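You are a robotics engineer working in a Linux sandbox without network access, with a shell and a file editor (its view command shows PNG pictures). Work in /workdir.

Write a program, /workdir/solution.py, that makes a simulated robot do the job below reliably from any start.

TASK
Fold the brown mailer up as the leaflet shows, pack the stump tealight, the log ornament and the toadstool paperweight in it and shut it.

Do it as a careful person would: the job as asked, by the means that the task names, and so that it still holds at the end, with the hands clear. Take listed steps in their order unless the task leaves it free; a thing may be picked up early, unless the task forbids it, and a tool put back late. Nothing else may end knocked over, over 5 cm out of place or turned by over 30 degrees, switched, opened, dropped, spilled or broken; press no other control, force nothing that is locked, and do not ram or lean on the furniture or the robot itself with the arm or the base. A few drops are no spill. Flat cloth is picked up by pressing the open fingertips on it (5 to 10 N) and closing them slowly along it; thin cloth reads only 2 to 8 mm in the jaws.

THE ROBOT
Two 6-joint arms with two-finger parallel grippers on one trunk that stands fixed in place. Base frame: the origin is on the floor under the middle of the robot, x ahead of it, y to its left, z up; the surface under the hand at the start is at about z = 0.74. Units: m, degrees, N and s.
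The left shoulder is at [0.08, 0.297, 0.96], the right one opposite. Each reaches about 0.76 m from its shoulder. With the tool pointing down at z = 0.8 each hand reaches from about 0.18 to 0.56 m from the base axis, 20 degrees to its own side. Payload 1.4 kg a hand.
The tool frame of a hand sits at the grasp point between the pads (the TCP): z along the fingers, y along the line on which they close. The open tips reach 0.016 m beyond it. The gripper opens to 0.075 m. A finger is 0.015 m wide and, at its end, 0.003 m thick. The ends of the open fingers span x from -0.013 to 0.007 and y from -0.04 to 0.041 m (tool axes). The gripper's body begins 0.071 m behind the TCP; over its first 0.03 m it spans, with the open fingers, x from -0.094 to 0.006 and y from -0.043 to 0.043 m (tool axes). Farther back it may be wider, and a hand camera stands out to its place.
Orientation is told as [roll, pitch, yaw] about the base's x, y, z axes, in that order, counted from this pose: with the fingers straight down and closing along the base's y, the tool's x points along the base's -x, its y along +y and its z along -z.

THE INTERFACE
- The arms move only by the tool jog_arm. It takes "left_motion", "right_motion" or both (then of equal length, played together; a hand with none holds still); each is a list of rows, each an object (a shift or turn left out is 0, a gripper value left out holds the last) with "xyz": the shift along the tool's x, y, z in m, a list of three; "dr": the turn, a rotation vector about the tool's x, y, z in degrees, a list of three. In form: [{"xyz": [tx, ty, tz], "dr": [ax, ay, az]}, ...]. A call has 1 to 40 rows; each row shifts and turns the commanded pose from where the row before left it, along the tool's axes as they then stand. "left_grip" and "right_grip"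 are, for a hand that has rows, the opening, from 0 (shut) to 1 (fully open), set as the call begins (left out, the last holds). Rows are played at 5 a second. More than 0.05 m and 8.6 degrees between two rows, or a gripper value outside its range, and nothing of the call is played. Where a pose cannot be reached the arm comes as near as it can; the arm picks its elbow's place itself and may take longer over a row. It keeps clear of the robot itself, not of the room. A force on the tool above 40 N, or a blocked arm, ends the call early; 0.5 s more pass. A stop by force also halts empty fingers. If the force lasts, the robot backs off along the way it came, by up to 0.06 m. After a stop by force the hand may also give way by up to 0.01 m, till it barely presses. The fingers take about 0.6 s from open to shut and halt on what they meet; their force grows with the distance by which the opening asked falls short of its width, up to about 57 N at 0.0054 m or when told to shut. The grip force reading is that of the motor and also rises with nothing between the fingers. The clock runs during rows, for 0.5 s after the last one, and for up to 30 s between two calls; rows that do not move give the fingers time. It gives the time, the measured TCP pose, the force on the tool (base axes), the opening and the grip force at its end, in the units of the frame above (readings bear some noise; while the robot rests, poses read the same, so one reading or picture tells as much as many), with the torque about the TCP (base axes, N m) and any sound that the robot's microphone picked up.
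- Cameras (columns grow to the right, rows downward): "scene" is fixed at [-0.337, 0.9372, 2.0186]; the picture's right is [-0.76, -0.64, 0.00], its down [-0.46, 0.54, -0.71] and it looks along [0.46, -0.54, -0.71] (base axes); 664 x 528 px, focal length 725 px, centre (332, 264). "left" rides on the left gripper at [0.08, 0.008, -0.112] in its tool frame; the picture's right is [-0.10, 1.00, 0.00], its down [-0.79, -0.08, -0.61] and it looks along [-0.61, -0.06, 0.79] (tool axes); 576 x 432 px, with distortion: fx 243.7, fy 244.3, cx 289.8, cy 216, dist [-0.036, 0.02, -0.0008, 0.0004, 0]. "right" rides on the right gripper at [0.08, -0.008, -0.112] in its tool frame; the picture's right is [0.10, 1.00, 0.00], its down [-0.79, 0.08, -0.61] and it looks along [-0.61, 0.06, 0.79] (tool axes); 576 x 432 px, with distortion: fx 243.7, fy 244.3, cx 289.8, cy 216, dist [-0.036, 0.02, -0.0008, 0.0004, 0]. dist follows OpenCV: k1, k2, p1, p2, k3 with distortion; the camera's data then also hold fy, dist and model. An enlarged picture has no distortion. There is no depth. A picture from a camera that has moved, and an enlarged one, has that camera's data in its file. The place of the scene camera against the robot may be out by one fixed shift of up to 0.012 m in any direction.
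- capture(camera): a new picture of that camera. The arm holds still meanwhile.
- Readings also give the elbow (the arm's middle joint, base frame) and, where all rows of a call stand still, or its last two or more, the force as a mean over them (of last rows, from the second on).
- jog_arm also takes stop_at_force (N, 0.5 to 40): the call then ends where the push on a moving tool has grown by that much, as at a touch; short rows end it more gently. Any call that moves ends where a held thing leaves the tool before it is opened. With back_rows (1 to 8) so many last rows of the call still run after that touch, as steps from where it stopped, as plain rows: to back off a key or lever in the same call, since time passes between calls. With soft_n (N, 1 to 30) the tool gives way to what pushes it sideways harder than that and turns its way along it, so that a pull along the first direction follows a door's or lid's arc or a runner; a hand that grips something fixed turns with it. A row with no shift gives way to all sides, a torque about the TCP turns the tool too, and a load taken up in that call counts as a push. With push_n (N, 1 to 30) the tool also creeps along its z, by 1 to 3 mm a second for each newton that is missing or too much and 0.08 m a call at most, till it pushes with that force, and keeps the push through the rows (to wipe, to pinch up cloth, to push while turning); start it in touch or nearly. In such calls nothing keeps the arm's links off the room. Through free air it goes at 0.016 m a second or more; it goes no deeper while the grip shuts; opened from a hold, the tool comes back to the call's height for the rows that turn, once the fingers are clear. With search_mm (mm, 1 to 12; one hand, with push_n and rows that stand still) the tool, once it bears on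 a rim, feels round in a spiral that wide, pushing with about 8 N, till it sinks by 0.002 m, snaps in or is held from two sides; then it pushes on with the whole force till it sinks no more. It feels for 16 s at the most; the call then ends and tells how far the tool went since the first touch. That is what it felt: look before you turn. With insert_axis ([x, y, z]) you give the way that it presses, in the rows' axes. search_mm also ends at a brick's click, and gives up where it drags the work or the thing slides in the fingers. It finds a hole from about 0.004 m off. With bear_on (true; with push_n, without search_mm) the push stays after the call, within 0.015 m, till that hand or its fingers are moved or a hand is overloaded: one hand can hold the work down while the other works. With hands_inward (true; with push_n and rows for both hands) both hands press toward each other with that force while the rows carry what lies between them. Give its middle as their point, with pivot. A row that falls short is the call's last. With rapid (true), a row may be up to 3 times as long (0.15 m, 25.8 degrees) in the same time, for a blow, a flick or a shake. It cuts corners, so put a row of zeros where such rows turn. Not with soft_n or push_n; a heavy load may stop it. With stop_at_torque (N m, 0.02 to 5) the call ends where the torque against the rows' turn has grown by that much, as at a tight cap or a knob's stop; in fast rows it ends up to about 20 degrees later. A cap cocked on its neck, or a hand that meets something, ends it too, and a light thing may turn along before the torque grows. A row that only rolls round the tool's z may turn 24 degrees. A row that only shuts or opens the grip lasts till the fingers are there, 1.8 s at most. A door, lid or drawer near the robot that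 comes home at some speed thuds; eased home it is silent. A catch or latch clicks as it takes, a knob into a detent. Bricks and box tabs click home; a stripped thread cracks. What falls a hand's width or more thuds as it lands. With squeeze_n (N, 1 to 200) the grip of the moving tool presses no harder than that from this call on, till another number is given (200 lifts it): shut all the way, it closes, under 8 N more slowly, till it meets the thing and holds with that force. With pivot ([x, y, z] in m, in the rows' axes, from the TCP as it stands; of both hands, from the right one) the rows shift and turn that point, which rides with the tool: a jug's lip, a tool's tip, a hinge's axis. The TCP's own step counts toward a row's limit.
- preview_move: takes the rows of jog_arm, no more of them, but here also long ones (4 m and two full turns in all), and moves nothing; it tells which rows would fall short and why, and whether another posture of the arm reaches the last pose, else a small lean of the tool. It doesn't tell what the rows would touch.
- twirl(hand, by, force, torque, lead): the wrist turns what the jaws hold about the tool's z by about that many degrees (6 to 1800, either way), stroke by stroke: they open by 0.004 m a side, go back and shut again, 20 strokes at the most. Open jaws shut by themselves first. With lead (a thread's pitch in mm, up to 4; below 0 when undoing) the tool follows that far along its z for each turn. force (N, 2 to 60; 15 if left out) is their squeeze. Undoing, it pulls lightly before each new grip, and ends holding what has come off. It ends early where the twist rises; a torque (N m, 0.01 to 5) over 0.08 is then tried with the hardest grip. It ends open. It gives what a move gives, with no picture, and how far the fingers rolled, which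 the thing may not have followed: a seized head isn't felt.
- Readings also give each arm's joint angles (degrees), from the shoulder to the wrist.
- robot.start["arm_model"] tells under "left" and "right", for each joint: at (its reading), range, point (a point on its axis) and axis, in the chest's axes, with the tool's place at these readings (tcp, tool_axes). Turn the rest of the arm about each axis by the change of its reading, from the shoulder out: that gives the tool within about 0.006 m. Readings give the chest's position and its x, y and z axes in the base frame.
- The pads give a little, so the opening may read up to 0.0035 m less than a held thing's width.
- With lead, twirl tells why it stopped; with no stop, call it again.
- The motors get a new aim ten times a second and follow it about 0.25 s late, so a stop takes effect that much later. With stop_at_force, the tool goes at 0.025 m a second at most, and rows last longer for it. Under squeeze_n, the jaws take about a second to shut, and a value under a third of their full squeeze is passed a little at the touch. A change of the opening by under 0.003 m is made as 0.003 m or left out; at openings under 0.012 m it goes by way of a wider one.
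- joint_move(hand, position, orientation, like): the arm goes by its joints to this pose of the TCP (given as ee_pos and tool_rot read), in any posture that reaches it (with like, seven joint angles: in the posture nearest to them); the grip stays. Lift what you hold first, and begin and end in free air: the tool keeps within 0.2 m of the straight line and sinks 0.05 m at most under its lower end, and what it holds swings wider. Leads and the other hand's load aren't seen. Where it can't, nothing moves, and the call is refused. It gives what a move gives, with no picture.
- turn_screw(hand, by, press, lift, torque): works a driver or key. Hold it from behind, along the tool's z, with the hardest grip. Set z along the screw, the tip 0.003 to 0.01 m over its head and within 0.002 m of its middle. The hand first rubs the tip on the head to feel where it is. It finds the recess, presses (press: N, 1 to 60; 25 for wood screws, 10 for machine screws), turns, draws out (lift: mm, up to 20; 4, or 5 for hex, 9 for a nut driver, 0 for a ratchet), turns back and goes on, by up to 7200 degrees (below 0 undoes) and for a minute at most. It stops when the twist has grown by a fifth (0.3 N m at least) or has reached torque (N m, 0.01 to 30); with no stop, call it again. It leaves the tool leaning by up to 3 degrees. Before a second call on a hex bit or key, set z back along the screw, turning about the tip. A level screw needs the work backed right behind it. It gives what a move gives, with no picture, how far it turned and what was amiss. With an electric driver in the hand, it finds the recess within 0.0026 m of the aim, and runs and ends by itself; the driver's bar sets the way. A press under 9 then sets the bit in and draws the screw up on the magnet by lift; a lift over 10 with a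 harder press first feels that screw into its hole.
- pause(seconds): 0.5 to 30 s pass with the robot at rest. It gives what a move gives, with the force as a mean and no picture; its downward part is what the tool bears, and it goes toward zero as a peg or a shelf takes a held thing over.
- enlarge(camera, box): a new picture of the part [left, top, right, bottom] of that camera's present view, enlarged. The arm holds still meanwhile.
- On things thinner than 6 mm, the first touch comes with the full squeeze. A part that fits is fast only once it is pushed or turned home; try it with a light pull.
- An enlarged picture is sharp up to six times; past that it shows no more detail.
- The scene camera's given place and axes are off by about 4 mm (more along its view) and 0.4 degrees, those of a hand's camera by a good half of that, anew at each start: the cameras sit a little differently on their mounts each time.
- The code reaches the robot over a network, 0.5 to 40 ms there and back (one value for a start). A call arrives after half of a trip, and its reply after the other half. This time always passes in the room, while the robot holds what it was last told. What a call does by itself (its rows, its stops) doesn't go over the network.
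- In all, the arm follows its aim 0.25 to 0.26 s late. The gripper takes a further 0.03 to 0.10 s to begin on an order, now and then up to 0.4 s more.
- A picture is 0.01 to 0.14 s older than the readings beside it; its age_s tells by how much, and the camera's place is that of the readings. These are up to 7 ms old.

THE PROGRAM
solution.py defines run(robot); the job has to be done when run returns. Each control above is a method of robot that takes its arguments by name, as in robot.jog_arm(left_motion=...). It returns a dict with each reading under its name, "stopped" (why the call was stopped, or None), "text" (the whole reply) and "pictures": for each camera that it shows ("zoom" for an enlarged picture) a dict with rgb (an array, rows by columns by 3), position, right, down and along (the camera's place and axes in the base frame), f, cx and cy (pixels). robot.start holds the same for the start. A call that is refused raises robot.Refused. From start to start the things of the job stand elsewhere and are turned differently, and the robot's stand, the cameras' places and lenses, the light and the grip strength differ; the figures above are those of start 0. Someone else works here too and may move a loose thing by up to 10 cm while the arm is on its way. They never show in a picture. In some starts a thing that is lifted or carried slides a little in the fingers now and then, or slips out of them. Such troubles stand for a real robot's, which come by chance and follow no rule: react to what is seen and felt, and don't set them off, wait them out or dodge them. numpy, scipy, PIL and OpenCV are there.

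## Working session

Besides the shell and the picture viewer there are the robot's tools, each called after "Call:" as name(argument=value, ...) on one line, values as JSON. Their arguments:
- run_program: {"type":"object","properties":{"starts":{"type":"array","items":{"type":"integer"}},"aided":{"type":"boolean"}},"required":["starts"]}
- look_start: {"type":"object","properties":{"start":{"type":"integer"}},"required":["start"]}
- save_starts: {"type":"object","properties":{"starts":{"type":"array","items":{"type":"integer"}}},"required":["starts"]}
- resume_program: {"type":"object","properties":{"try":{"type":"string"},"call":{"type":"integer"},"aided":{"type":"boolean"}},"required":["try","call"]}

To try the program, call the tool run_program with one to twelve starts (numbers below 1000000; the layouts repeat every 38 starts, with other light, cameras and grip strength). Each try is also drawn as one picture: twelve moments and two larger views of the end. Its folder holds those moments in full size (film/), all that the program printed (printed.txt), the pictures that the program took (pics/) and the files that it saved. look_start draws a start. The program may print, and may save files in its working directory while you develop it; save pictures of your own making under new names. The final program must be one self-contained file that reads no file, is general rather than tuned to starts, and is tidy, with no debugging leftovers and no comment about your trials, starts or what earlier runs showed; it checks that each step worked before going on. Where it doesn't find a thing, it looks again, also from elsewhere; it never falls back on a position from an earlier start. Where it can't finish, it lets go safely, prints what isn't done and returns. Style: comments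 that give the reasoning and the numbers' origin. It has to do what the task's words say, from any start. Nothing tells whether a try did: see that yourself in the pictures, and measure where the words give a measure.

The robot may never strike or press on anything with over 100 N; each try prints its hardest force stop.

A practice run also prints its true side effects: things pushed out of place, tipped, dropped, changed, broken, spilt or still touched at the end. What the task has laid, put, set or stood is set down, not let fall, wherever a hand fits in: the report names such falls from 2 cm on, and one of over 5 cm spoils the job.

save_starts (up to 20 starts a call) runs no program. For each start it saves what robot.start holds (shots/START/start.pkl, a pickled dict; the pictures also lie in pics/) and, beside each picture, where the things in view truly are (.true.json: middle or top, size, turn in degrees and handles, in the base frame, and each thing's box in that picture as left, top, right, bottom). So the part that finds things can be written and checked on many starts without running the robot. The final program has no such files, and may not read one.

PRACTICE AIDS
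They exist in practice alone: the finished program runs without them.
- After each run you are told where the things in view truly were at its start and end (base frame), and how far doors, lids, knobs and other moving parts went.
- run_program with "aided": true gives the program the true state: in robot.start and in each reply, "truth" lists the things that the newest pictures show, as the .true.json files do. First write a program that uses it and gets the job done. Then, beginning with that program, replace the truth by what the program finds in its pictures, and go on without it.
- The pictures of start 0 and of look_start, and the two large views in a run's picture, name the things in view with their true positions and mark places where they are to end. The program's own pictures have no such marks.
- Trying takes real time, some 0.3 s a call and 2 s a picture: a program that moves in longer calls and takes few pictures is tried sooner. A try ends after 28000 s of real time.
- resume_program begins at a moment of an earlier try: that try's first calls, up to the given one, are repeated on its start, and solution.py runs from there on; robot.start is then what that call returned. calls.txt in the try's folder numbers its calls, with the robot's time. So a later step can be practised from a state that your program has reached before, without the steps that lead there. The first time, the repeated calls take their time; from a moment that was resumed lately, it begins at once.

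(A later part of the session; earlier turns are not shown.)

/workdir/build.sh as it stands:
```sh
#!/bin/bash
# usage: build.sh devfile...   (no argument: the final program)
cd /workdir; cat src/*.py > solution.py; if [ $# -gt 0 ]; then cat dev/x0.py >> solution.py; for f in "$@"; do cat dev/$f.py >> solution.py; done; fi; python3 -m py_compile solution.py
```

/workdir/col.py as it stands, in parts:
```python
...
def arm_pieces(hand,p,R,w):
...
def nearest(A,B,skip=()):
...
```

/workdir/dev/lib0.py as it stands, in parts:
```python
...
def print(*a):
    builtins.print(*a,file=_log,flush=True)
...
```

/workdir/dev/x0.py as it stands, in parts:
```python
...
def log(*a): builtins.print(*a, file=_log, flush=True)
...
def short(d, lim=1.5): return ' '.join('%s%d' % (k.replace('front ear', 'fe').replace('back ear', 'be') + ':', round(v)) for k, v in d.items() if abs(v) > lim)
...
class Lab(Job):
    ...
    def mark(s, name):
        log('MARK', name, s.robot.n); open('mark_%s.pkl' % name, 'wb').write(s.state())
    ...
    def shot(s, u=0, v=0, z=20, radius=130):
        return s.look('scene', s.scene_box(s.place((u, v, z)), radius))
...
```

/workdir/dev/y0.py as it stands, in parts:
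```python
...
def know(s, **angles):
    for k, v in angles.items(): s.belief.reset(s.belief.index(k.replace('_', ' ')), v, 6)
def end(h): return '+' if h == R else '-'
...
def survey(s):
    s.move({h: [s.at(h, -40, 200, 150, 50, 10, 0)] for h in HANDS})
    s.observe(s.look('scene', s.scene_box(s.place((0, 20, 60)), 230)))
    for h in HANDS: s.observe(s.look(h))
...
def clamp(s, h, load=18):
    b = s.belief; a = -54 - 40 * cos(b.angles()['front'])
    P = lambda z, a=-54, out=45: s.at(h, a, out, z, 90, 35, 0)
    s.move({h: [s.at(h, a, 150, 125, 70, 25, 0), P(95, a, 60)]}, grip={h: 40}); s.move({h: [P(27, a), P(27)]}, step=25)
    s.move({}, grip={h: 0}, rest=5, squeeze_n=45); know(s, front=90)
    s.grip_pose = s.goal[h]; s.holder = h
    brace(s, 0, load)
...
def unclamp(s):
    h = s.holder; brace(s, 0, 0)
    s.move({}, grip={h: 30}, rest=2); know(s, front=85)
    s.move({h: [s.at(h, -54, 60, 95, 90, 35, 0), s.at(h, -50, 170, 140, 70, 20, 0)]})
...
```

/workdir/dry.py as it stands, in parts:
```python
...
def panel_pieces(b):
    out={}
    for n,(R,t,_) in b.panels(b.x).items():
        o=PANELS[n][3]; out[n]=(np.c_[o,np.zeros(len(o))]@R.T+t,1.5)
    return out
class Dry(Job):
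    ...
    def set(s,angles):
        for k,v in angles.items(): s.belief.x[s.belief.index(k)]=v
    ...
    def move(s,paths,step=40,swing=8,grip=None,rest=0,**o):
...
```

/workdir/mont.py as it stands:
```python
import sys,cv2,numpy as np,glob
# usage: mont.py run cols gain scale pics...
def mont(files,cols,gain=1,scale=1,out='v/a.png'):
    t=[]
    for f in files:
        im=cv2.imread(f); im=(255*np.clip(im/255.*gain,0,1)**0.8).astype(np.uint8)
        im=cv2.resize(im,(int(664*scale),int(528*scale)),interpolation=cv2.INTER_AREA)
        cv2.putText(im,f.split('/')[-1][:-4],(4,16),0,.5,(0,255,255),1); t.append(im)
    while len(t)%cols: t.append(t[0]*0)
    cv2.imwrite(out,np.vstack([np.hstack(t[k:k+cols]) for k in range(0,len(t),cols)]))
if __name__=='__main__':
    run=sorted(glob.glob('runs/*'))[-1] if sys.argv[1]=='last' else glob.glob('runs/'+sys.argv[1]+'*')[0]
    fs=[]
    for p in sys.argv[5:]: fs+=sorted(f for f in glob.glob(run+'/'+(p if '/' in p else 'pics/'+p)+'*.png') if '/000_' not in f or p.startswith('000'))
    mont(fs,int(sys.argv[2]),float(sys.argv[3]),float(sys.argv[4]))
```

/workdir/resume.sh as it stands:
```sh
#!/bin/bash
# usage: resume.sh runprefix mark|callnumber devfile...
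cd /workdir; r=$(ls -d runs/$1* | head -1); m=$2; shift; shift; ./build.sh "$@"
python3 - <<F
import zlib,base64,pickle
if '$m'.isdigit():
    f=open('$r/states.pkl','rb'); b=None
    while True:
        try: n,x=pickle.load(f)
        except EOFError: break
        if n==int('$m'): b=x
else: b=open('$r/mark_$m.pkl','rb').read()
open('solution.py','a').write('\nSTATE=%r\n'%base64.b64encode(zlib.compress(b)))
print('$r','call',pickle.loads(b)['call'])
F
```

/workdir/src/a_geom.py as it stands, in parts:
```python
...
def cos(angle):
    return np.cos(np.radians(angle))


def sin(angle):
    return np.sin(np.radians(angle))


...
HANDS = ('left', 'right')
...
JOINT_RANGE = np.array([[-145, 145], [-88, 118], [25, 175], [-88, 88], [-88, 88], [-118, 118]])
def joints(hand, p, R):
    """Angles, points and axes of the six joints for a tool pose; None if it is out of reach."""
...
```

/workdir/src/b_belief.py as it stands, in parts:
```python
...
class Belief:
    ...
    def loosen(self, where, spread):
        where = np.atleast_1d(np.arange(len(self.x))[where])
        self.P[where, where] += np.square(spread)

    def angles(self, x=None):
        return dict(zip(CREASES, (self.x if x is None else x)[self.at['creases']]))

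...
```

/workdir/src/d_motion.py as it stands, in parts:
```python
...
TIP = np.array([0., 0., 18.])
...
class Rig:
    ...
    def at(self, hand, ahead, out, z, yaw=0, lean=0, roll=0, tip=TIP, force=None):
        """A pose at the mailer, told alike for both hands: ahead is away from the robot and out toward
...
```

Call:
resume_program(try="044_start22", call=162, aided=true)

```text
start 22: the program ran to its end; ended at 405 s after 69 calls; force stops 0; side effects: none; picture: runs/045_start22/film.png
truly, at the start (base frame, m): brown mailer middle [0.407, 0.004, 0.741], turned -101.0 degrees; stump tealight middle [0.324, 0.222, 0.75], turned 47.0 degrees; brown mailer inside top [0.411, 0.003, 0.743], turned -101.0 degrees; log ornament middle [0.447, 0.277, 0.75], turned -112.0 degrees; toadstool paperweight middle [0.598, -0.297, 0.75], turned -25.0 degrees; brown mailer left front ear middle [0.348, 0.131, 0.741], turned to -0.0 degrees (shut 90.0, open 0.0); brown mailer right front ear middle [0.304, -0.092, 0.741], turned to -0.0 degrees (shut 90.0, open 0.0); brown mailer front wall middle [0.325, 0.02, 0.741], turned to 0.0 degrees (shut 90.0, open 0.0); brown mailer left outer wall middle [0.43, 0.125, 0.741], turned to -0.0 degrees (shut 90.0, open 0.0); brown mailer left wall top middle [0.437, 0.157, 0.741], turned to 0.0 degrees (shut 90.0, open 0.0); brown mailer left inner wall middle [0.443, 0.189, 0.741], turned to 0.0 degrees (shut 90.0, open 0.0); brown mailer right outer wall middle [0.383, -0.117, 0.741], turned to -0.0 degrees (shut 90.0, open 0.0); brown mailer right wall top middle [0.377, -0.149, 0.741], turned to 0.0 degrees (shut 90.0, open 0.0); brown mailer right inner wall middle [0.371, -0.181, 0.741], turned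 to 0.0 degrees (shut 90.0, open 0.0); brown mailer left back ear middle [0.509, 0.1, 0.741], turned to 0.0 degrees (shut 90.0, open 0.0); brown mailer right back ear middle [0.466, -0.123, 0.741], turned to 0.0 degrees (shut 90.0, open 0.0)
truly, at the end (base frame, m): brown mailer middle [0.413, -0.002, 0.741], turned -90.0 degrees; stump tealight middle [0.33, 0.395, 0.75], turned 48.0 degrees; brown mailer inside top [0.417, -0.002, 0.743], turned -90.0 degrees; log ornament middle [0.447, 0.277, 0.75], turned -112.0 degrees; toadstool paperweight middle [0.598, -0.297, 0.75], turned -25.0 degrees; brown mailer right lid wing middle [0.467, -0.106, 0.853], turned to 1.3 degrees (shut 90.0, open 0.0); brown mailer right wall top middle [0.413, -0.092, 0.8], turned to 92.6 degrees (shut 90.0, open 0.0); brown mailer left lid wing middle [0.468, 0.101, 0.853], turned to 0.1 degrees (shut 90.0, open 0.0); brown mailer left wall top middle [0.414, 0.088, 0.8], turned to 93.6 degrees (shut 90.0, open 0.0); brown mailer right front ear middle [0.383, -0.092, 0.77], turned to 89.5 degrees (shut 90.0, open 0.0); brown mailer right outer wall middle [0.413, -0.095, 0.771], turned to 89.5 degrees (shut 90.0, open 0.0); brown mailer left front ear middle [0.383, 0.088, 0.77], turned to 89.5 degrees (shut 90.0, open 0.0); brown mailer left outer wall middle [0.414, 0.092, 0.771], turned to 89.5 degrees (shut 90.0, open 0.0); brown mailer left inner wall middle [0.414, 0.084, 0.771], turned to 85.7 degrees (shut 90.0, open 0.0); brown mailer right back ear middle [0.444, -0.092, 0.77], turned to 89.5 degrees (shut 90.0, open 0.0); brown mailer left back ear middle [0.444, 0.088, 0.77], turned to 89.5 degrees (shut 90.0, open 0.0)
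truly, parts that move: brown mailer left front ear turns from 90 (shut) to 0 (open) degrees: -0 at the start, -0 to 92.4 on the way, 89.5 at the end; brown mailer right front ear turns from 90 (shut) to 0 (open) degrees: -0 at the start, -0 to 91.5 on the way, 89.5 at the end; brown mailer front wall turns from 90 (shut) to 0 (open) degrees: 0 at the start, 0 to 91 on the way, 90.1 at the end; brown mailer left outer wall turns from 90 (shut) to 0 (open) degrees: -0 at the start, -0 to 90.5 on the way, 89.5 at the end; brown mailer left wall top turns from 90 (shut) to 0 (open) degrees: 0 at the start, 0 to 99.1 on the way, 93.6 at the end; brown mailer left inner wall turns from 90 (shut) to 0 (open) degrees: 0 at the start, 0 to 109.1 on the way, 85.7 at the end; brown mailer right outer wall turns from 90 (shut) to 0 (open) degrees: -0 at the start, -0 to 90.5 on the way, 89.5 at the end; brown mailer right wall top turns from 90 (shut) to 0 (open) degrees: 0 at the start, -0.3 to 93.9 on the way, 92.6 at the end
```

```bash
cd /workdir && W=250 ./L 045 . | sed -E 's/[fb]e[+-]:(8[5-9]|9[0-2]) //g; s/front:(89|90) //' | grep -vE "clamp|brace|upright" | cut -c1-170
```

```text
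== /workdir/runs/045_start22
302s crease_top:170 R (0,154,60)>(1,155,61) F(-1,-1,1) w0 | inner+:28 top+:7 outer+:35 outer-:38 be-:80 top-:7 inner-:24 (413,-3,-90,0)
304s crease_top:171 R (-8,78,76)>(-1,82,78) F(1,-4,0) w0 | top+:13 inner+:37 outer+:90 outer-:38 be-:80 top-:7 inner-:24 (413,-3,-90,0)
305s crease_top:172 R (-16,73,63)>(-1,77,75) F(0,-3,-4) w0 | top+:21 inner+:49 outer+:90 outer-:38 be-:80 top-:7 inner-:24 (413,-3,-90,0)
306s crease_top:173 R (-32,75,33)>(-7,69,60) F(-1,1,-7) w0 | top+:48 inner+:65 outer+:90 outer-:38 be-:80 top-:7 back:84 (413,-3,-90,0)
308s crease_top:174 R (-52,87,-2)>(-8,67,53) F(0,0,-13) w0 | top+:88 inner+:34 outer+:90 outer-:38 be-:80 top-:7 back:84 (413,-3,-90,0)
309s crease_top:175 R (-80,105,-34)>(-11,67,50) F(2,-3,-23) w0 | top+:90 inner+:32 outer+:90 outer-:38 be-:80 top-:7 back:84 (413,-3,-90,0)
312s crease_top:176 R (0,215,100)>(1,215,100) F(1,1,0) w0 | outer-:38 be-:80 top-:7 top+:48 inner-:24 inner+:31 back:84 outer+:50 (413,-3,-90,0)
MARK top+ 176
313s roll_side:177 R (0,166,75)>(3,165,77) F(-1,0,0) w58 | top+:48 inner+:31 outer-:38 outer+:50 be-:80 top-:7 inner-:24 (413,-3,-90,0)
318s roll_side:178 R (-9,109,20)>(1,89,33) F(1,2,-1) w58 | inner+:76 top+:64 outer+:86 outer-:37 be-:80 top-:7 back:87 (413,-3,-90,0)
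318s roll_side:179 R (-6,98,12)>(1,90,17) F(2,-2,-2) w40 | outer+:89 inner+:76 top+:87 outer-:37 be-:80 top-:7 back:86 (413,-3,-90,0)
323s roll_side:180 | outer+:90 inner+:111 top+:69 outer-:37 be-:80 top-:7 back:86 (413,-3,-90,0)
326s roll_side:182 R (-23,148,1)>(1,97,16) F(1,5,-4) w13 | outer+:90 inner+:111 top+:69 outer-:37 be-:80 top-:7 back:86 (413,-3,-90,0)
327s roll_side:183 R (-26,154,0)>(0,104,14) F(1,5,-4) w27 | outer+:90 inner+:106 top+:74 outer-:37 be-:80 top-:7 back:86 (413,-3,-90,0)
329s roll_side:184 R (-40,170,-8)>(0,105,11) F(1,5,-5) w27 | outer+:90 inner+:105 top+:75 outer-:37 be-:80 top-:7 back:86 (413,-4,-90,0)
330s roll_side:185 R (-52,181,-16)>(-3,108,7) F(0,8,-10) w27 | outer+:90 inner+:104 top+:76 outer-:37 be-:80 top-:7 back:86 (413,-6,-91,0)
330s roll_side:186 R (-61,185,-23)>(-3,108,7) F(1,7,-13) w27 | outer+:90 inner+:104 top+:76 outer-:37 be-:80 top-:7 back:86 (413,-6,-91,0)
332s roll_side:187 R (0,98,16)>(3,96,13) F(2,0,2) w26 | outer+:90 inner+:103 top+:76 outer-:37 be-:80 top-:7 back:86 (413,-6,-91,0)
334s roll_side:189 R (0,90,18)>(1,90,17) F(-1,2,1) w35 | inner+:103 outer+:90 top+:76 outer-:37 be-:80 top-:7 back:85 (413,-6,-91,0)
335s roll_side:190 R (-4,91,85)>(-3,90,83) F(0,0,2) w35 | top+:76 inner+:103 outer+:90 outer-:37 be-:80 top-:7 (413,-6,-91,0)
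338s roll_side:191 | top+:76 inner+:103 outer+:90 outer-:37 be-:80 top-:7 (413,-6,-91,0)
339s roll_side:192 R (-4,89,64)>(-1,87,68) F(2,-1,-1) w0 | top+:76 inner+:103 outer+:90 outer-:37 be-:80 top-:7 (413,-6,-91,0)
   #193 jog_arm 8 heard: click, click
341s roll_side:193 R (-71,127,6)>(-7,89,60) F(0,0,-20) w0 | top+:94 inner+:86 outer+:90 outer-:36 be-:81 top-:7 (413,-6,-91,0)
344s roll_side:194 R (-40,190,140)>(-38,189,140) F(-2,1,0) w0 | outer-:36 be-:81 top-:7 inner-:24 back:87 top+:93 (413,-6,-91,0)
MARK side+ 194
   need 80 {'inner+': None} outer-:36 be-:81 top-:7 inner-:24 back:87 top+:93 fe+:90
360s crease_top:203 L (0,154,60)>(0,156,61) F(-1,-1,0) w0 | inner-:24 top-:7 inner+:87 top+:93 outer+:90 outer-:37 be-:81 (414,-5,-91,0)
362s crease_top:204 L (-8,78,76)>(-4,85,78) F(1,-2,-2) w0 | top-:14 inner-:31 outer-:90 inner+:87 top+:93 outer+:90 (414,-5,-91,0)
363s crease_top:205 L (-16,73,63)>(-4,81,74) F(1,-5,-5) w0 | top-:26 inner-:43 outer-:90 inner+:87 top+:93 outer+:90 (414,-5,-91,0)
364s crease_top:206 L (-32,75,33)>(-11,70,59) F(1,-1,-4) w0 | top-:69 inner-:44 outer-:90 inner+:87 top+:93 outer+:90 (414,-5,-91,0)
365s crease_top:207 L (-52,86,-2)>(-11,70,53) F(3,-4,-15) w0 | top-:99 inner-:24 outer-:90 inner+:87 top+:93 outer+:90 (414,-5,-90,0)
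366s crease_top:208 L (-80,104,-34)>(-12,72,49) F(3,-9,-24) w0 | top-:99 inner-:24 outer-:90 inner+:87 top+:93 outer+:90 (414,-6,-90,0)
370s crease_top:209 L (0,215,100)>(0,218,100) F(2,0,1) w0 | inner+:87 top+:93 outer+:90 top-:54 back:88 inner-:24 (414,-5,-90,0)
371s roll_side:210 L (0,166,75)>(2,168,75) F(-1,1,-1) w58 | top-:54 inner+:87 top+:93 outer+:90 inner-:24 outer-:50 (414,-5,-90,0)
375s roll_side:211 L (-9,109,20)>(0,96,27) F(2,-1,-3) w58 | outer-:88 top-:88 inner-:63 inner+:87 top+:93 outer+:90 (414,-5,-90,0)
376s roll_side:212 L (-6,97,12)>(2,88,19) F(-1,0,-1) w40 | inner-:61 outer-:89 top-:98 inner+:87 top+:93 outer+:90 back:88 (414,-5,-90,0)
380s roll_side:213 | inner-:105 outer-:90 top-:69 inner+:87 top+:93 outer+:90 (414,-6,-91,0)
382s roll_side:215 L (-23,148,1)>(3,98,19) F(1,4,-4) w13 | outer-:90 inner-:109 top-:71 inner+:87 top+:93 outer+:90 (414,-6,-91,0)
   #216 jog_arm 5 heard: click, click
384s roll_side:216 L (-26,153,0)>(2,104,16) F(-1,6,-3) w27 | outer-:90 inner-:100 top-:80 inner+:87 top+:93 outer+:90 (414,-5,-91,0)
385s roll_side:217 L (-40,169,-9)>(2,106,14) F(-1,7,-5) w27 | outer-:90 inner-:100 top-:80 inner+:87 top+:93 outer+:90 (414,-5,-91,0)
386s roll_side:218 L (-52,180,-16)>(-1,110,10) F(1,7,-8) w27 | outer-:90 inner-:100 top-:81 inner+:87 top+:93 outer+:90 (414,-2,-90,0)
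387s roll_side:219 L (-62,184,-23)>(-2,111,9) F(1,8,-12) w27 | outer-:90 inner-:100 top-:81 inner+:87 top+:93 outer+:90 (414,-2,-90,0)
388s roll_side:220 L (0,98,16)>(0,100,12) F(2,-3,0) w26 | outer-:90 inner-:99 top-:81 inner+:87 top+:93 outer+:90 (414,-2,-90,0)
390s roll_side:222 L (0,90,18)>(0,91,16) F(-4,1,1) w35 | inner-:99 outer-:90 top-:81 inner+:87 top+:93 outer+:90 (414,-2,-90,0)
391s roll_side:223 L (-4,91,85)>(-4,94,82) F(-1,0,1) w35 | top-:81 inner-:99 inner+:87 outer-:90 top+:93 outer+:90 (414,-2,-90,0)
394s roll_side:224 | top-:81 inner+:87 inner-:99 outer-:90 top+:93 outer+:90 (414,-2,-90,0)
395s roll_side:225 L (-4,89,64)>(-2,90,67) F(0,0,0) w0 | top-:81 inner-:99 outer-:90 inner+:87 top+:93 outer+:90 (414,-2,-90,0)
397s roll_side:226 L (-72,126,5)>(-6,93,62) F(0,0,-19) w0 | top-:95 inner-:86 outer-:90 inner+:87 top+:93 outer+:90 (414,-2,-90,0)
400s roll_side:227 L (-40,190,140)>(-39,192,139) F(-1,0,0) w0 | inner+:87 top+:93 outer+:90 back:89 top-:94 (414,-1,-90,0)
MARK sides 231
```

```bash
cd /workdir
python3 - <<'E'
import cv2,glob
print(sorted(glob.glob('runs/00[1-4]*/pics/*zoom*.png'))[:12]); print(glob.glob('v/*'))
E
cat col.py | head -60
```

```text
['runs/003_start2/pics/001_zoom.png', 'runs/003_start2/pics/002_zoom.png', 'runs/003_start2/pics/003_zoom.png', 'runs/003_start2/pics/004_zoom.png', 'runs/003_start2/pics/005_zoom.png', 'runs/003_start2/pics/006_zoom.png', 'runs/004_start20/pics/033_zoom.png', 'runs/004_start20/pics/035_zoom.png', 'runs/004_start20/pics/038_zoom.png', 'runs/004_start20/pics/040_zoom.png', 'runs/004_start20/pics/043_zoom.png', 'runs/004_start20/pics/045_zoom.png']
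['v/scenes0.png', 'v/f.txt', 'v/scenes4.png', 'v/a.png', 'v/b.txt', 'v/scenes3.png', 'v/scenes2.png', 'v/scenes5.png', 'v/scenes6.png', 'v/scenes1.png', 'v/b.png']
import pickle,re,itertools
for f in('a_geom',): exec(open(f'/workdir/src/{f}.py').read())
np.set_printoptions(precision=1,suppress=True,linewidth=200)
from scipy.optimize import nnls
def cdist(A,B):
    "distance between convex hulls (0 if they meet), Gilbert/Wolfe with nnls"
    v=A.mean(0)-B.mean(0); S=[]
    for _ in range(25):
        w=A[np.argmin(A@v)]-B[np.argmax(B@v)]
        if S and v@v-v@w<1e-3*np.linalg.norm(v)+1e-6: break
        S.append(w); M=np.array(S); l=nnls(np.r_[M.T,np.full((1,len(S)),1e4)],np.r_[0,0,0,1e4])[0]; v=l@M/l.sum(); S=[s for s,k in zip(S,l) if k>0]
        if v@v<1e-4: return 0.
    return np.linalg.norm(v)
def cyl(cx,cy,r,z0,z1): return np.array([[cx+r*np.cos(a),cy+r*np.sin(a),z] for a in np.arange(12)*np.pi/6 for z in(z0,z1)])
def hand_pieces(hand,w):
    F=fingers(w); y=8*SIDE[hand]
    c=np.array([80,y,-112.]); al=np.array([-.61,-.06*y/8,.79]); r=np.array([-.1*y/8,1,0]); d=np.cross(al,r)
    return {'plate':(F[0],0),'tip+':(F[1],0),'root+':(F[2],0),'tip-':(F[3],0),'root-':(F[4],0),'motor':(cyl(-44,0,30,-135,-90),0),'nub':(block(-96,-73,-15,15,-115,-90),0),
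      'cam':(np.array([c+al*a+r*b+d*e for a in(0,-24) for b in(-12,12) for e in(-12,12)]),0),'stick':(np.array([c-al*12,[-15,0,-135.]]),5)}
def arm_pieces(hand,p,R,w):
    P={k:(v@R.T+p,r) for k,(v,r) in hand_pieces(hand,w).items()}
    q,pt,ax=joints(hand,p,R)
    P['j6']=(np.array([p+R@[-44,0,-140],p+R@[-44,0,-170]]),30)
    P['j5']=(np.array([pt[4]-ax[4]*5,pt[4]-ax[4]*45]),30)
    P['j4']=(np.array([pt[3]-ax[3]*10,pt[3]+ax[3]*10]),30)
    P['l4']=(np.array([pt[3],pt[4]-ax[4]*40]),28)
    P['fore']=(np.array([pt[3],pt[2]+60*np.cross(unit(pt[3]-pt[2]),ax[2])]),25)
    P['upper']=(pt[1:3],32)
    return P
def nearest(A,B,skip=()):
    best=(1e9,None,None); L=[]
    for a,(pa,ra) in A.items():
        ca=pa.mean(0); sa=np.linalg.norm(pa-ca,axis=1).max()+ra
        for b,(pb,rb) in B.items():
            if a in skip or b in skip or (a,b) in skip: continue
            cb=pb.mean(0); L.append((np.linalg.norm(ca-cb)-sa-np.linalg.norm(pb-cb,axis=1).max()-rb,a,b))
    for lo,a,b in sorted(L):
        if lo>best[0]: break
        d=cdist(A[a][0],B[b][0])-A[a][1]-B[b][1]
        if d<best[0]: best=(d,a,b)
    return best
if __name__=='__main__':
    D=pickle.load(open('runs/013_start25/probe.pkl','rb')); G={}; free=[]
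    for d in D:
        m=re.search(r'row (\d+): ([^;)]*)',d['text']); 
        def at(k): return nearest(*[arm_pieces(h,d['p'][h]-d['d']*SIDE[h]*3.6*k,d['R'][h],d['w']) for h in HANDS])
        if not m: free.append(round(at(39)[0])); continue
        k=int(m[1])
        if k==1 or 'other arm' not in m[2]: G.setdefault(m[2]+str(k==1),[]).append(round(at(0)[0])); continue
        x,a,b=at(k-1.5); G.setdefault('/'.join(sorted([a.strip('+-'),b.strip('+-')]))+(' open' if d['w']>9 else ''),[]).append(round(x))
    for k,v in sorted(G.items()): print(k,sorted(v))
    print('free',sorted(free))
```

```bash
cd /workdir && python3 mont.py 003 3 1.3 0.8 '00[1-6]_zoom'
```

```text
(no output)
```

View /workdir/v/a.png

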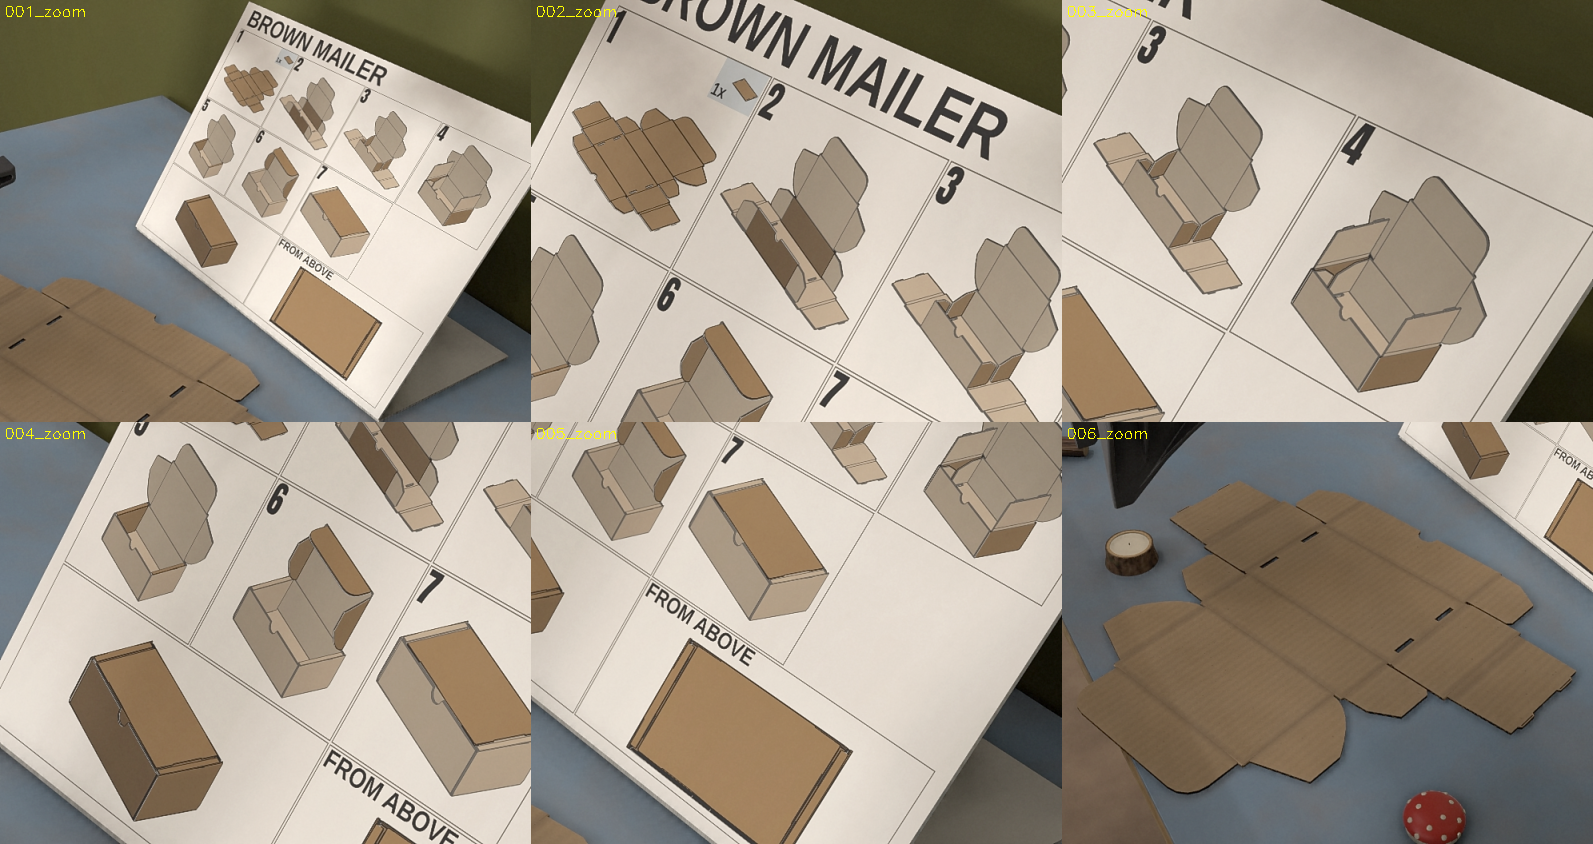

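```bash
cd /workdir && cat >> dev/y0.py <<'E'
def hinge(s):
    b = s.belief.angles()['back']; return 54 + 59 * cos(b), 1.5 + 59 * sin(b)
def wing(s, h):
    a0 = hinge(s)[0] + 1; N = np.array([0, -30.5, 16])
    def P(w, f=0, gap=3, r=36, z=102):
        return s.at(h, a0 - r * sin(w) + gap * cos(w), 82.2 + r * cos(w) + gap * sin(w), z, 90, 68, 0, N, (-f * cos(w), -f * sin(w), 0))
    s.move({h: [s.at(h, 20, 210, 125, 80, 50, 0), P(0, 0, 22, 90), P(0, 0, 22)]}, grip={h: 58})
    s.move({h: [P(w, f) for w, f in ((0, 1), (20, 2.5), (40, 2.5), (60, 2.5), (80, 2.5), (100, 2.5), (115, 2.5), (128, 2))]}, step=12)
    C = lambda out: s.at(h, a0 - 2, out, 102, 90, 68, 0)
    s.move({h: [C(55)]}, step=10)
    s.move({}, grip={h: 0}, rest=9, squeeze_n=15)
    s.move({}, grip={h: 58}, rest=2)
    s.move({h: [C(75), C(150), s.at(h, -20, 200, 135, 70, 35, 0)]}, step=20)
    know(s, **{'wing' + end(h): 88})
def backstop(s, h):
    P = lambda a, out, z, f=None: s.at(h, a, out, z, 0, 0, 55, force=f)
    s.move({h: [s.at(h, 0, 210, 120, 20, 10, 30), P(85, 150, 70), P(85, 0, 20), P(64, 0, 12)]}, grip={h: 0})
    s.move({h: [P(63, 0, 2), P(63, 0, 3, (0, 0, -14))]}, step=8, swing=3)
def on_tuck(s, l, t, r, gap=1.5):
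    d = lambda a: np.array([-sin(a), cos(a)])
    return np.array(hinge(s)) + 105 * d(l) + r * d(l + t) + gap * d(l + t - 90)
def fork(s, h):
    def P(l, t, r=14):
        a, z = on_tuck(s, l, t, r, 0); return s.at(h, a, 10, z, 90, 38, -(l + t))
    s.move({h: [s.at(h, 30, 190, 215, 85, 38, 0), s.at(h, hinge(s)[0] + 3, 110, 185, 90, 38, 0), P(-2, 0)]}, grip={h: 40})
    s.move({}, grip={h: 0}, rest=5, squeeze_n=20)
    s.move({h: [P(0, t) for t in (25, 50, 75, 100)]}, step=15)
    s.move({h: [P(0, 70)]}, step=15)
    s.move({}, grip={h: 30}, rest=2)
    s.move({h: [P(0, 62, 80)]}, step=25); know(s, tuck=55, lid=4)
def tuck(s, h, r=30):
    def P(l, t, n=0, gap=5, r=r):
        a, z = on_tuck(s, l, t, r, gap); normal = np.array([-cos(l + t), -sin(l + t)]); along = np.array([-sin(l + t), cos(l + t)])
        f = n * normal + along * (n > 0) * (1800 * min(1, l / 15) / 10 - n * (r + 105 * cos(t))) / (105 * sin(t))
        return s.at(h, a, 0, z, 25, 48, 0, TIP, (f[0], 0, f[1]))
    s.move({h: [P(2, 55, 0, 45, 60), P(2, 55, 0, 25)]}, grip={h: 0})
    for l, t, n in ((3, 55, 0), (8, 72, 2.5), (15, 90, 4.5), (25, 105, 6), (38, 114, 6.5), (50, 116, 6.5), (60, 116, 6.5), (67, 112, 6), (70, 106, 3)): s.move({h: [P(l, t, n)]}, step=12)
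    s.shot(0, 0, 50, 120)
    s.move({h: [P(70, 104, 0, 20)]}, step=12)
    s.move({h: [s.at(h, -65, 0, 130, 25, 35, 0), s.at(h, -35, 0, 125, 25, 25, 0)]})
    for z, f in ((100, 2), (80, 3), (63, 4), (62, 12), (64, 0), (100, 0)): s.move({h: [s.at(h, -35, 0, z, 25, 25, 0, force=(0, 0, -f))]}, step=12)
E
cat > dev/y1.py <<'E'
def run(robot):
  s = robot if isinstance(robot, Job) else Lab(robot); b = s.belief
  b.loosen(b.at['mailer'], [4, 4, 2]); survey(s); log(b.x[b.at['mailer']], b.angles())
  try:
    clamp(s, L); wing(s, R); unclamp(s); clamp(s, R); wing(s, L); unclamp(s); s.mark('wings'); s.shot(0, 0, 80, 150)
    know(s, front=90)
    backstop(s, L); fork(s, R); s.mark('forked'); s.shot(0, 0, 80, 150); tuck(s, R); s.shot(0, 0, 50, 120); s.mark('shut')
  except Failed: log('FAILED')
E
cat > t1.py <<'E'
exec(open('dry.py').read()); exec(open('dev/y0.py').read()); exec(open('dev/y1.py').read())
s=Dry(421,0,-90,{'back':89,'front':89,**{k+e:90 for e in '+-' for k in ('outer','top','inner','front ear','back ear')}})
for h in HANDS: s.goal[h]=s.at(h,-25,170,135,0,25,15)
s.skip=('inner','top','front ear','back ear')
run(s); print(s.t)
E
python3 t1.py | cut -c1-200
```

```text
[421.   0. -90.] {'front': np.float64(89.0), 'back': np.float64(89.0), 'lid': np.float64(0.0), 'tuck': np.float64(0.0), 'front ear+': np.float64(90.0), 'back ear+': np.float64(90.0), 'wing+': np.float
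wing:168 card 2 (r7 plate/wing+)
wing:170 card -2 (r0 plate/wing+)
wing:168 card 2 (l7 plate/wing-)
wing:170 card -2 (l0 plate/wing-)
backstop:177 card 1 (l3 plate/lid)
backstop:178 card -0 (l1 plate/lid); table 16 (l0 plate)
fork:187 joint -22 (r3 J4); card 3 (r0 root-/tuck); x 199 (r3 j4)
fork:188 joint -7 (r0 J4); x 199 (r0 j4)
fork:190 x 169 (r0 j4)
tuck:196 x 176 (r0 j4)
tuck:197 x 205 (r0 j4)
tuck:197 x 202 (r0 j4)
tuck:199 x 187 (r0 j4)
tuck:200 x 197 (r0 cam)
tuck:201 card -2 (r0 root-/tuck)
tuck:201 card -2 (r0 plate/tuck)
tuck:201 card -2 (r0 plate/tuck)
tuck:201 card -2 (r0 plate/tuck)
tuck:201 card -2 (r0 plate/tuck)
tuck:201 card -2 (r0 plate/tuck)
88.50000000000013
```

```bash
cd /workdir && cat > t2.py <<'E'
exec(open('dry.py').read()); exec(open('dev/y0.py').read())
for X in (405,425,450):
  s=Dry(X,0,-90,{'back':89,'front':89,'wing+':88,'wing-':88})
  for out,lean in ((10,38),(40,45),(45,55),(50,62),(55,70)):
    o=[]
    for t in (0,40,60,80,90,100,110):
        a,z=on_tuck(s,0,t,16,0); p=s.at(R,a,out,z,90,lean,-t); J=joints(R,*p)
        if J is None: o.append('--'); continue
        m=np.minimum(J[0]-JOINT_RANGE[:,0],JOINT_RANGE[:,1]-J[0]); A=arm_pieces(R,*p,3); s.set({'tuck':t})
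        x=min(v[:,0].min()-r for k,(v,r) in A.items() if k not in('upper','fore'))
        d=nearest(A,panel_pieces(s.belief),skip=('tip+','tip-','root+','root-'))[0]
        o.append('%d:J%d %d x%d c%d'%(t,m.argmin()+1,m.min(),x,d))
    print(X,out,lean,' | '.join(o))
E
python3 t2.py
```

```text
405 10 38 0:J4 34 x392 c27 | 40:J3 53 x256 c28 | 60:J3 36 x209 c28 | 80:J4 9 x185 c29 | 90:J4 -9 x182 c29 | 100:J4 -25 x185 c25 | 110:J4 -36 x194 c16
405 40 45 0:J4 40 x390 c40 | 40:J3 46 x258 c41 | 60:J3 30 x213 c41 | 80:J4 4 x189 c33 | 90:J4 -14 x186 c29 | 100:J4 -29 x189 c23 | 110:J4 -40 x198 c16
405 45 55 0:J5 36 x390 c45 | 40:J3 43 x268 c45 | 60:J3 29 x226 c44 | 80:J4 2 x204 c36 | 90:J4 -14 x202 c33 | 100:J4 -28 x204 c28 | 110:J4 -38 x213 c14
405 50 62 0:J5 29 x391 c50 | 40:J5 40 x276 c50 | 60:J3 29 x238 c47 | 80:J4 1 x218 c41 | 90:J4 -13 x216 c38 | 100:J4 -25 x218 c34 | 110:J4 -35 x226 c16
405 55 70 0:J5 21 x391 c56 | 40:J5 29 x288 c56 | 60:J4 31 x255 c52 | 80:J4 2 x238 c47 | 90:J4 -10 x236 c45 | 100:J4 -21 x238 c42 | 110:J4 -30 x244 c18
425 10 38 0:J4 30 x412 c27 | 40:J6 54 x275 c28 | 60:J3 40 x228 c28 | 80:J4 11 x203 c29 | 90:J4 -6 x200 c29 | 100:J4 -21 x203 c25 | 110:J4 -33 x212 c16
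425 40 45 0:J4 36 x410 c40 | 40:J3 50 x278 c41 | 60:J3 34 x232 c41 | 80:J4 7 x208 c33 | 90:J4 -10 x205 c29 | 100:J4 -25 x208 c23 | 110:J4 -36 x217 c16
425 45 55 0:J5 36 x410 c45 | 40:J3 47 x288 c45 | 60:J3 33 x245 c44 | 80:J4 5 x224 c36 | 90:J4 -10 x221 c33 | 100:J4 -24 x224 c28 | 110:J4 -34 x232 c14
425 50 62 0:J5 29 x410 c50 | 40:J5 39 x296 c50 | 60:J3 34 x258 c47 | 80:J4 5 x238 c41 | 90:J4 -9 x236 c38 | 100:J4 -21 x238 c34 | 110:J4 -31 x246 c16
425 55 70 0:J5 21 x411 c56 | 40:J5 29 x308 c56 | 60:J5 32 x275 c52 | 80:J4 5 x257 c47 | 90:J4 -6 x255 c45 | 100:J4 -17 x257 c42 | 110:J4 -26 x264 c18
450 10 38 0:J3 23 x436 c27 | 40:J6 53 x299 c28 | 60:J3 45 x251 c28 | 80:J4 14 x226 c29 | 90:J4 -2 x223 c29 | 100:J4 -17 x226 c25 | 110:J4 -28 x235 c16
450 40 45 0:J4 31 x434 c40 | 40:J6 49 x303 c41 | 60:J3 39 x256 c41 | 80:J4 10 x232 c33 | 90:J4 -6 x229 c29 | 100:J4 -20 x232 c23 | 110:J4 -31 x241 c16
450 45 55 0:J5 36 x434 c45 | 40:J5 48 x313 c45 | 60:J3 39 x270 c44 | 80:J4 9 x248 c36 | 90:J4 -6 x245 c33 | 100:J4 -19 x248 c28 | 110:J4 -29 x256 c14
450 50 62 0:J5 28 x435 c50 | 40:J5 38 x322 c50 | 60:J4 40 x283 c47 | 80:J4 9 x263 c41 | 90:J4 -4 x260 c38 | 100:J4 -16 x263 c34 | 110:J4 -26 x270 c16
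450 55 70 0:J5 20 x435 c56 | 40:J5 28 x333 c56 | 60:J5 31 x300 c52 | 80:J4 10 x282 c47 | 90:J4 -2 x280 c45 | 100:J4 -12 x282 c42 | 110:J4 -21 x289 c18
```

```bash
cd /workdir && python3 - <<'E'
s=open('dev/y0.py').read()
s=s.replace("a, z = on_tuck(s, l, t, r, 0); return s.at(h, a, 10, z, 90, 38, -(l + t))","a, z = on_tuck(s, l, t, r, 0); return s.at(h, a, 38, z, 90, 52, -(l + t))")
s=s.replace("[s.at(h, 30, 190, 215, 85, 38, 0), s.at(h, hinge(s)[0] + 3, 110, 185, 90, 38, 0), P(-2, 0)]","[s.at(h, 30, 190, 190, 85, 50, 0), s.at(h, hinge(s)[0], 110, 185, 90, 52, 0), P(0, 0)]")
s=s.replace("[P(0, t) for t in (25, 50, 75, 100)]","[P(l, t) for l, t in ((0, 25), (-2, 45), (-4, 65), (-6, 83))]").replace("[P(0, 70)]","[P(0, 50)]").replace("[P(0, 62, 80)]}, step=25); know(s, tuck=55, lid=4)","[P(0, 45, 75)]}, step=25); know(s, tuck=42, lid=0)")
s=s.replace("return s.at(h, a, 0, z, 25, 48, 0, TIP, (f[0], 0, f[1]))","return s.at(h, a, -10, z, 30, np.interp(l + t, (45, 130), (27, 46)), 0, TIP, (f[0], 0, f[1]))")
s=s.replace("[P(2, 55, 0, 45, 60), P(2, 55, 0, 25)]","[P(0, 42, 0, 35, 70), P(0, 42, 0, 22, 35)]").replace("((3, 55, 0), (8, 72, 2.5), (15, 90, 4.5),","((0, 42, 0), (4, 58, 2.5), (8, 75, 5), (15, 92, 6),")
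s=s.replace("P = lambda a, out, z, f=None: s.at(h, a, out, z, 0, 0, 55, force=f)","P = lambda a, out, z, f=None: s.at(h, a, out + 15, z, 0, 0, 52, force=f)")
s=s.replace("s.at(h, -65, 0, 130, 25, 35, 0), s.at(h, -35, 0, 125, 25, 25, 0)","s.at(h, -65, 0, 130, 30, 35, 0), s.at(h, -35, 0, 125, 30, 20, 0)").replace("s.at(h, -35, 0, z, 25, 25, 0, force","s.at(h, -35, 0, z, 30, 20, 0, force")
s=s.replace("    s.shot(0, 0, 50, 120)\n    s.move({h: [P(70, 104, 0, 20)]}","    s.shot(0, 0, 50, 120); know(s, lid=70, tuck=104)\n    s.move({h: [P(70, 104, 0, 20)]}")
open('dev/y0.py','w').write(s)
s=open('dev/y1.py').read().replace("; log(b.x[b.at['mailer']], b.angles())","; log(b.x[b.at['mailer']], short(b.angles()))")
open('dev/y1.py','w').write(s)
E
python3 t1.py | cut -c1-200;  ./resume.sh 045_start22 sides y0 y1
```

```text
[421.   0. -90.] front:89 back:89 fe+:90 be+:90 outer+:90 top+:90 inner+:90 fe-:90 be-:90 outer-:90 top-:90 inner-:90
wing:168 card 2 (r7 plate/wing+)
wing:170 card -2 (r0 plate/wing+)
wing:168 card 2 (l7 plate/wing-)
wing:170 card -2 (l0 plate/wing-)
backstop:177 card 1 (l3 plate/lid)
backstop:178 card -0 (l1 plate/lid); table 21 (l0 plate)
tuck:199 x 196 (r0 j4)
tuck:200 x 204 (r0 cam)
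89.00000000000014
runs/045_start22 call 231
```

Call:
resume_program(try="045_start22", call=231, aided=true)

```text
start 22: the program ran to its end; ended at 505 s after 61 calls; force stops 0; side effects: none; picture: runs/046_start22/film.png
truly, at the start (base frame, m): brown mailer middle [0.407, 0.004, 0.741], turned -101.0 degrees; stump tealight middle [0.324, 0.222, 0.75], turned 47.0 degrees; brown mailer inside top [0.411, 0.003, 0.743], turned -101.0 degrees; log ornament middle [0.447, 0.277, 0.75], turned -112.0 degrees; toadstool paperweight middle [0.598, -0.297, 0.75], turned -25.0 degrees; brown mailer left front ear middle [0.348, 0.131, 0.741], turned to -0.0 degrees (shut 90.0, open 0.0); brown mailer right front ear middle [0.304, -0.092, 0.741], turned to -0.0 degrees (shut 90.0, open 0.0); brown mailer front wall middle [0.325, 0.02, 0.741], turned to 0.0 degrees (shut 90.0, open 0.0); brown mailer left outer wall middle [0.43, 0.125, 0.741], turned to -0.0 degrees (shut 90.0, open 0.0); brown mailer left wall top middle [0.437, 0.157, 0.741], turned to 0.0 degrees (shut 90.0, open 0.0); brown mailer left inner wall middle [0.443, 0.189, 0.741], turned to 0.0 degrees (shut 90.0, open 0.0); brown mailer right outer wall middle [0.383, -0.117, 0.741], turned to -0.0 degrees (shut 90.0, open 0.0); brown mailer right wall top middle [0.377, -0.149, 0.741], turned to 0.0 degrees (shut 90.0, open 0.0); brown mailer right inner wall middle [0.371, -0.181, 0.741], turned to 0.0 degrees (shut 90.0, open 0.0); brown mailer left back ear middle [0.509, 0.1, 0.741], turned to 0.0 degrees (shut 90.0, open 0.0); brown mailer right back ear middle [0.466, -0.123, 0.741], turned to 0.0 degrees (shut 90.0, open 0.0)
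truly, at the end (base frame, m): brown mailer middle [0.327, 0.007, 0.741], turned -88.0 degrees; stump tealight middle [0.33, 0.395, 0.75], turned 48.0 degrees; brown mailer inside top [0.331, 0.007, 0.743], turned -88.0 degrees; log ornament middle [0.447, 0.277, 0.75], turned -112.0 degrees; toadstool paperweight middle [0.598, -0.297, 0.75], turned -25.0 degrees; brown mailer lid middle [0.355, 0.008, 0.847], turned to 26.5 degrees (shut 90.0, open 0.0); brown mailer back wall middle [0.38, 0.009, 0.771], turned to 91.2 degrees (shut 90.0, open 0.0); brown mailer tuck flap middle [0.307, 0.006, 0.903], turned to 39.2 degrees (shut 90.0, open 0.0); brown mailer right lid wing middle [0.357, -0.096, 0.846], turned to 5.7 degrees (shut 90.0, open 0.0); brown mailer right wall top middle [0.331, -0.083, 0.8], turned to 91.9 degrees (shut 90.0, open 0.0); brown mailer left lid wing middle [0.332, 0.087, 0.837], turned to 95.3 degrees (shut 90.0, open 0.0); brown mailer right inner wall middle [0.33, -0.08, 0.771], turned to 87.4 degrees (shut 90.0, open 0.0); brown mailer right outer wall middle [0.331, -0.087, 0.771], turned to 89.5 degrees (shut 90.0, open 0.0); brown mailer left wall top middle [0.323, 0.097, 0.8], turned to 93.2 degrees (shut 90.0, open 0.0); brown mailer front wall middle [0.273, 0.004, 0.771], turned to 90.3 degrees (shut 90.0, open 0.0); brown mailer left back ear middle [0.352, 0.098, 0.769], turned to 89.5 degrees (shut 90.0, open 0.0)
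truly, parts that move: brown mailer left front ear turns from 90 (shut) to 0 (open) degrees: -0 at the start, -0 to 92.4 on the way, 89.5 at the end; brown mailer right front ear turns from 90 (shut) to 0 (open) degrees: -0 at the start, -0 to 91.5 on the way, 89.5 at the end; brown mailer front wall turns from 90 (shut) to 0 (open) degrees: 0 at the start, 0 to 91.3 on the way, 90.3 at the end; brown mailer left outer wall turns from 90 (shut) to 0 (open) degrees: -0 at the start, -0 to 90.5 on the way, 89.5 at the end; brown mailer left wall top turns from 90 (shut) to 0 (open) degrees: 0 at the start, 0 to 99.1 on the way, 93.2 at the end; brown mailer left inner wall turns from 90 (shut) to 0 (open) degrees: 0 at the start, 0 to 109.1 on the way, 86.1 at the end; brown mailer right outer wall turns from 90 (shut) to 0 (open) degrees: -0 at the start, -0 to 90.5 on the way, 89.5 at the end; brown mailer right wall top turns from 90 (shut) to 0 (open) degrees: 0 at the start, 0 to 93.9 on the way, 91.9 at the end
```

```bash
cd /workdir && W=330 ./L 046 . | sed -E 's/([fb]e|outer|top|inner)[+-]:(8[5-9]|9[0-5]) //g; s/(front|back):(8[89]|9[01]) //g' | grep -vE "clamp|brace|upright" | cut -c1-170
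```

```text
== /workdir/runs/046_start22
   see 233 scene 0.47 moved [3.5 3.3 0.1] err inner+:4 outer-:-3 top-:-5 inner-:3
   see 234 left 0.42 moved [0. 0. 0.] err inner+:4 outer-:-3 top-:-5 inner-:3
   see 235 right 0.56 moved [-0.  -0.3 -0. ] err top+:-3 inner+:4 outer-:-3 top-:-5 inner-:3
[424.8   2.4 -90.4] inner-:89
417s wing:240 R (108,116,101)>(110,114,102) F(-5,-1,1) w58 | (415,-2,-90,0)
420s wing:241 R (60,58,106)>(81,75,108) F(-3,-4,0) w58 | wing+:25 lid:6 (416,-1,-90,1)
421s wing:242 R (53,55,102)>(81,72,108) F(-5,-5,-2) w58 | wing+:24 lid:6 (416,-1,-90,1)
426s wing:243 | wing+:16 lid:3 (415,-1,-90,1)
   #244 jog_arm 2 the left forearm leant on something, up to 4 N
428s wing:244 | wing+:19 lid:8 (411,-4,-92,1)
430s wing:245 R (-20,200,135)>(-13,199,138) F(-2,0,-1) w58 | wing+:10 (411,-5,-93,1)
445s wing:253 L (108,116,101)>(105,117,95) F(-1,-1,0) w58 | (416,-2,-90,0)
447s wing:254 L (60,58,105)>(57,64,102) F(2,-2,0) w58 | wing-:123 (417,-3,-91,0)
448s wing:255 L (53,55,102)>(53,61,99) F(-2,-1,1) w58 | wing-:124 (417,-3,-91,0)
454s wing:256 | wing-:172 (417,-3,-91,0)
455s wing:257 | wing-:127 (417,-3,-91,0)
458s wing:258 L (-20,200,135)>(-16,202,135) F(-4,0,0) w58 | wing+:9 wing-:96 (417,-3,-91,0)
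MARK wings 261
467s backstop:263 L (64,15,12)>(60,18,8) F(-3,1,1) w0 | wing-:96 wing+:9 (409,-3,-88,0)
470s backstop:264 L (35,44,-68)>(63,18,0) F(0,-2,-13) w0 | wing-:96 wing+:9 (409,-3,-88,0)
473s fork:265 R (54,38,179)>(55,37,182) F(-1,-1,0) w40 | wing+:9 wing-:96 (409,-3,-88,0)
476s fork:266 | wing+:9 wing-:96 (412,-1,-90,2)
479s fork:267 R (52,38,168)>(50,35,168) F(2,-2,-2) w2 | tuck:81 lid:-3 wing+:9 wing-:96 (411,0,-89,3)
481s fork:268 R (44,38,174)>(44,35,175) F(2,2,0) w2 | tuck:51 wing+:9 wing-:96 (414,2,-90,0)
482s fork:269 | tuck:39 wing+:9 wing-:96 (414,2,-90,0)
483s fork:270 R (1,38,219)>(4,38,218) F(-2,0,1) w30 | tuck:39 wing-:96 (414,2,-90,0)
MARK forked 270
486s tuck:272 R (47,-10,206)>(50,-11,209) F(-1,2,-1) w0 | tuck:39 wing-:96 (414,2,-90,0)
487s tuck:273 R (38,-10,191)>(41,-9,191) F(-2,1,0) w0 | tuck:39 wing-:96 (414,2,-90,0)
488s tuck:274 R (18,-4,169)>(25,-7,174) F(-3,2,-1) w0 | tuck:41 lid:4 wing-:96 wing+:9 (391,1,-89,0)
489s tuck:275 R (2,2,149)>(18,-4,167) F(-1,0,-3) w0 | tuck:40 lid:5 wing-:96 wing+:9 (384,1,-89,0)
490s tuck:276 R (-14,6,130)>(10,-4,158) F(-3,0,-5) w0 | tuck:39 lid:11 wing-:96 wing+:9 (380,1,-89,0)
491s tuck:277 R (-23,8,116)>(9,-5,158) F(-2,-1,-8) w0 | tuck:40 lid:12 wing-:96 wing+:9 (380,1,-89,0)
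492s tuck:278 R (-26,8,102)>(10,-9,154) F(1,-2,-10) w0 | tuck:42 lid:14 wing-:95 wing+:9 (380,2,-89,0)
493s tuck:279 R (-27,5,93)>(11,-15,153) F(2,-4,-10) w0 | tuck:43 lid:16 wing-:95 wing+:9 (383,7,-89,0)
494s tuck:280 R (-26,1,86)>(14,-23,151) F(1,-1,-12) w0 | tuck:44 lid:18 wing-:95 wing+:9 (388,14,-89,0)
495s tuck:281 R (-28,-2,78)>(-7,-18,109) F(0,1,-3) w0 | lid:47 tuck:39 wing-:95 wing+:5 (389,10,-88,0)
496s tuck:282 R (-44,-4,66)>(-19,-18,97) F(-2,1,-3) w0 | lid:54 tuck:39 wing-:95 (385,10,-88,0)
497s tuck:284 R (-67,-10,69)>(-46,-22,90) F(-1,1,-2) w0 | lid:51 tuck:38 wing-:95 (343,11,-86,0)
498s tuck:285 R (-35,0,125)>(-32,-1,128) F(3,-2,0) w0 | lid:26 tuck:38 wing+:6 wing-:95 (330,6,-88,0)
499s tuck:286 R (-39,4,93)>(-35,3,98) F(0,-1,0) w0 | lid:26 tuck:38 wing+:6 wing-:95 (330,6,-88,0)
500s tuck:287 R (-42,6,70)>(-33,2,81) F(-1,1,-1) w0 | lid:28 tuck:38 wing+:6 wing-:95 (329,6,-88,0)
501s tuck:288 R (-44,8,50)>(-29,0,69) F(1,0,-2) w0 | lid:28 wing+:6 wing-:95 tuck:44 (328,6,-88,0)
502s tuck:289 R (-63,26,24)>(-29,1,64) F(2,-4,-13) w0 | lid:27 wing+:6 wing-:95 tuck:49 (328,6,-88,0)
504s tuck:290 R (-35,0,64)>(-29,1,68) F(1,0,-1) w0 | lid:27 wing+:6 wing-:95 tuck:46 (327,7,-87,0)
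505s tuck:291 R (-35,0,100)>(-32,3,98) F(-1,1,1) w0 | lid:26 tuck:39 wing+:6 wing-:95 (327,7,-88,0)
MARK shut 292
```

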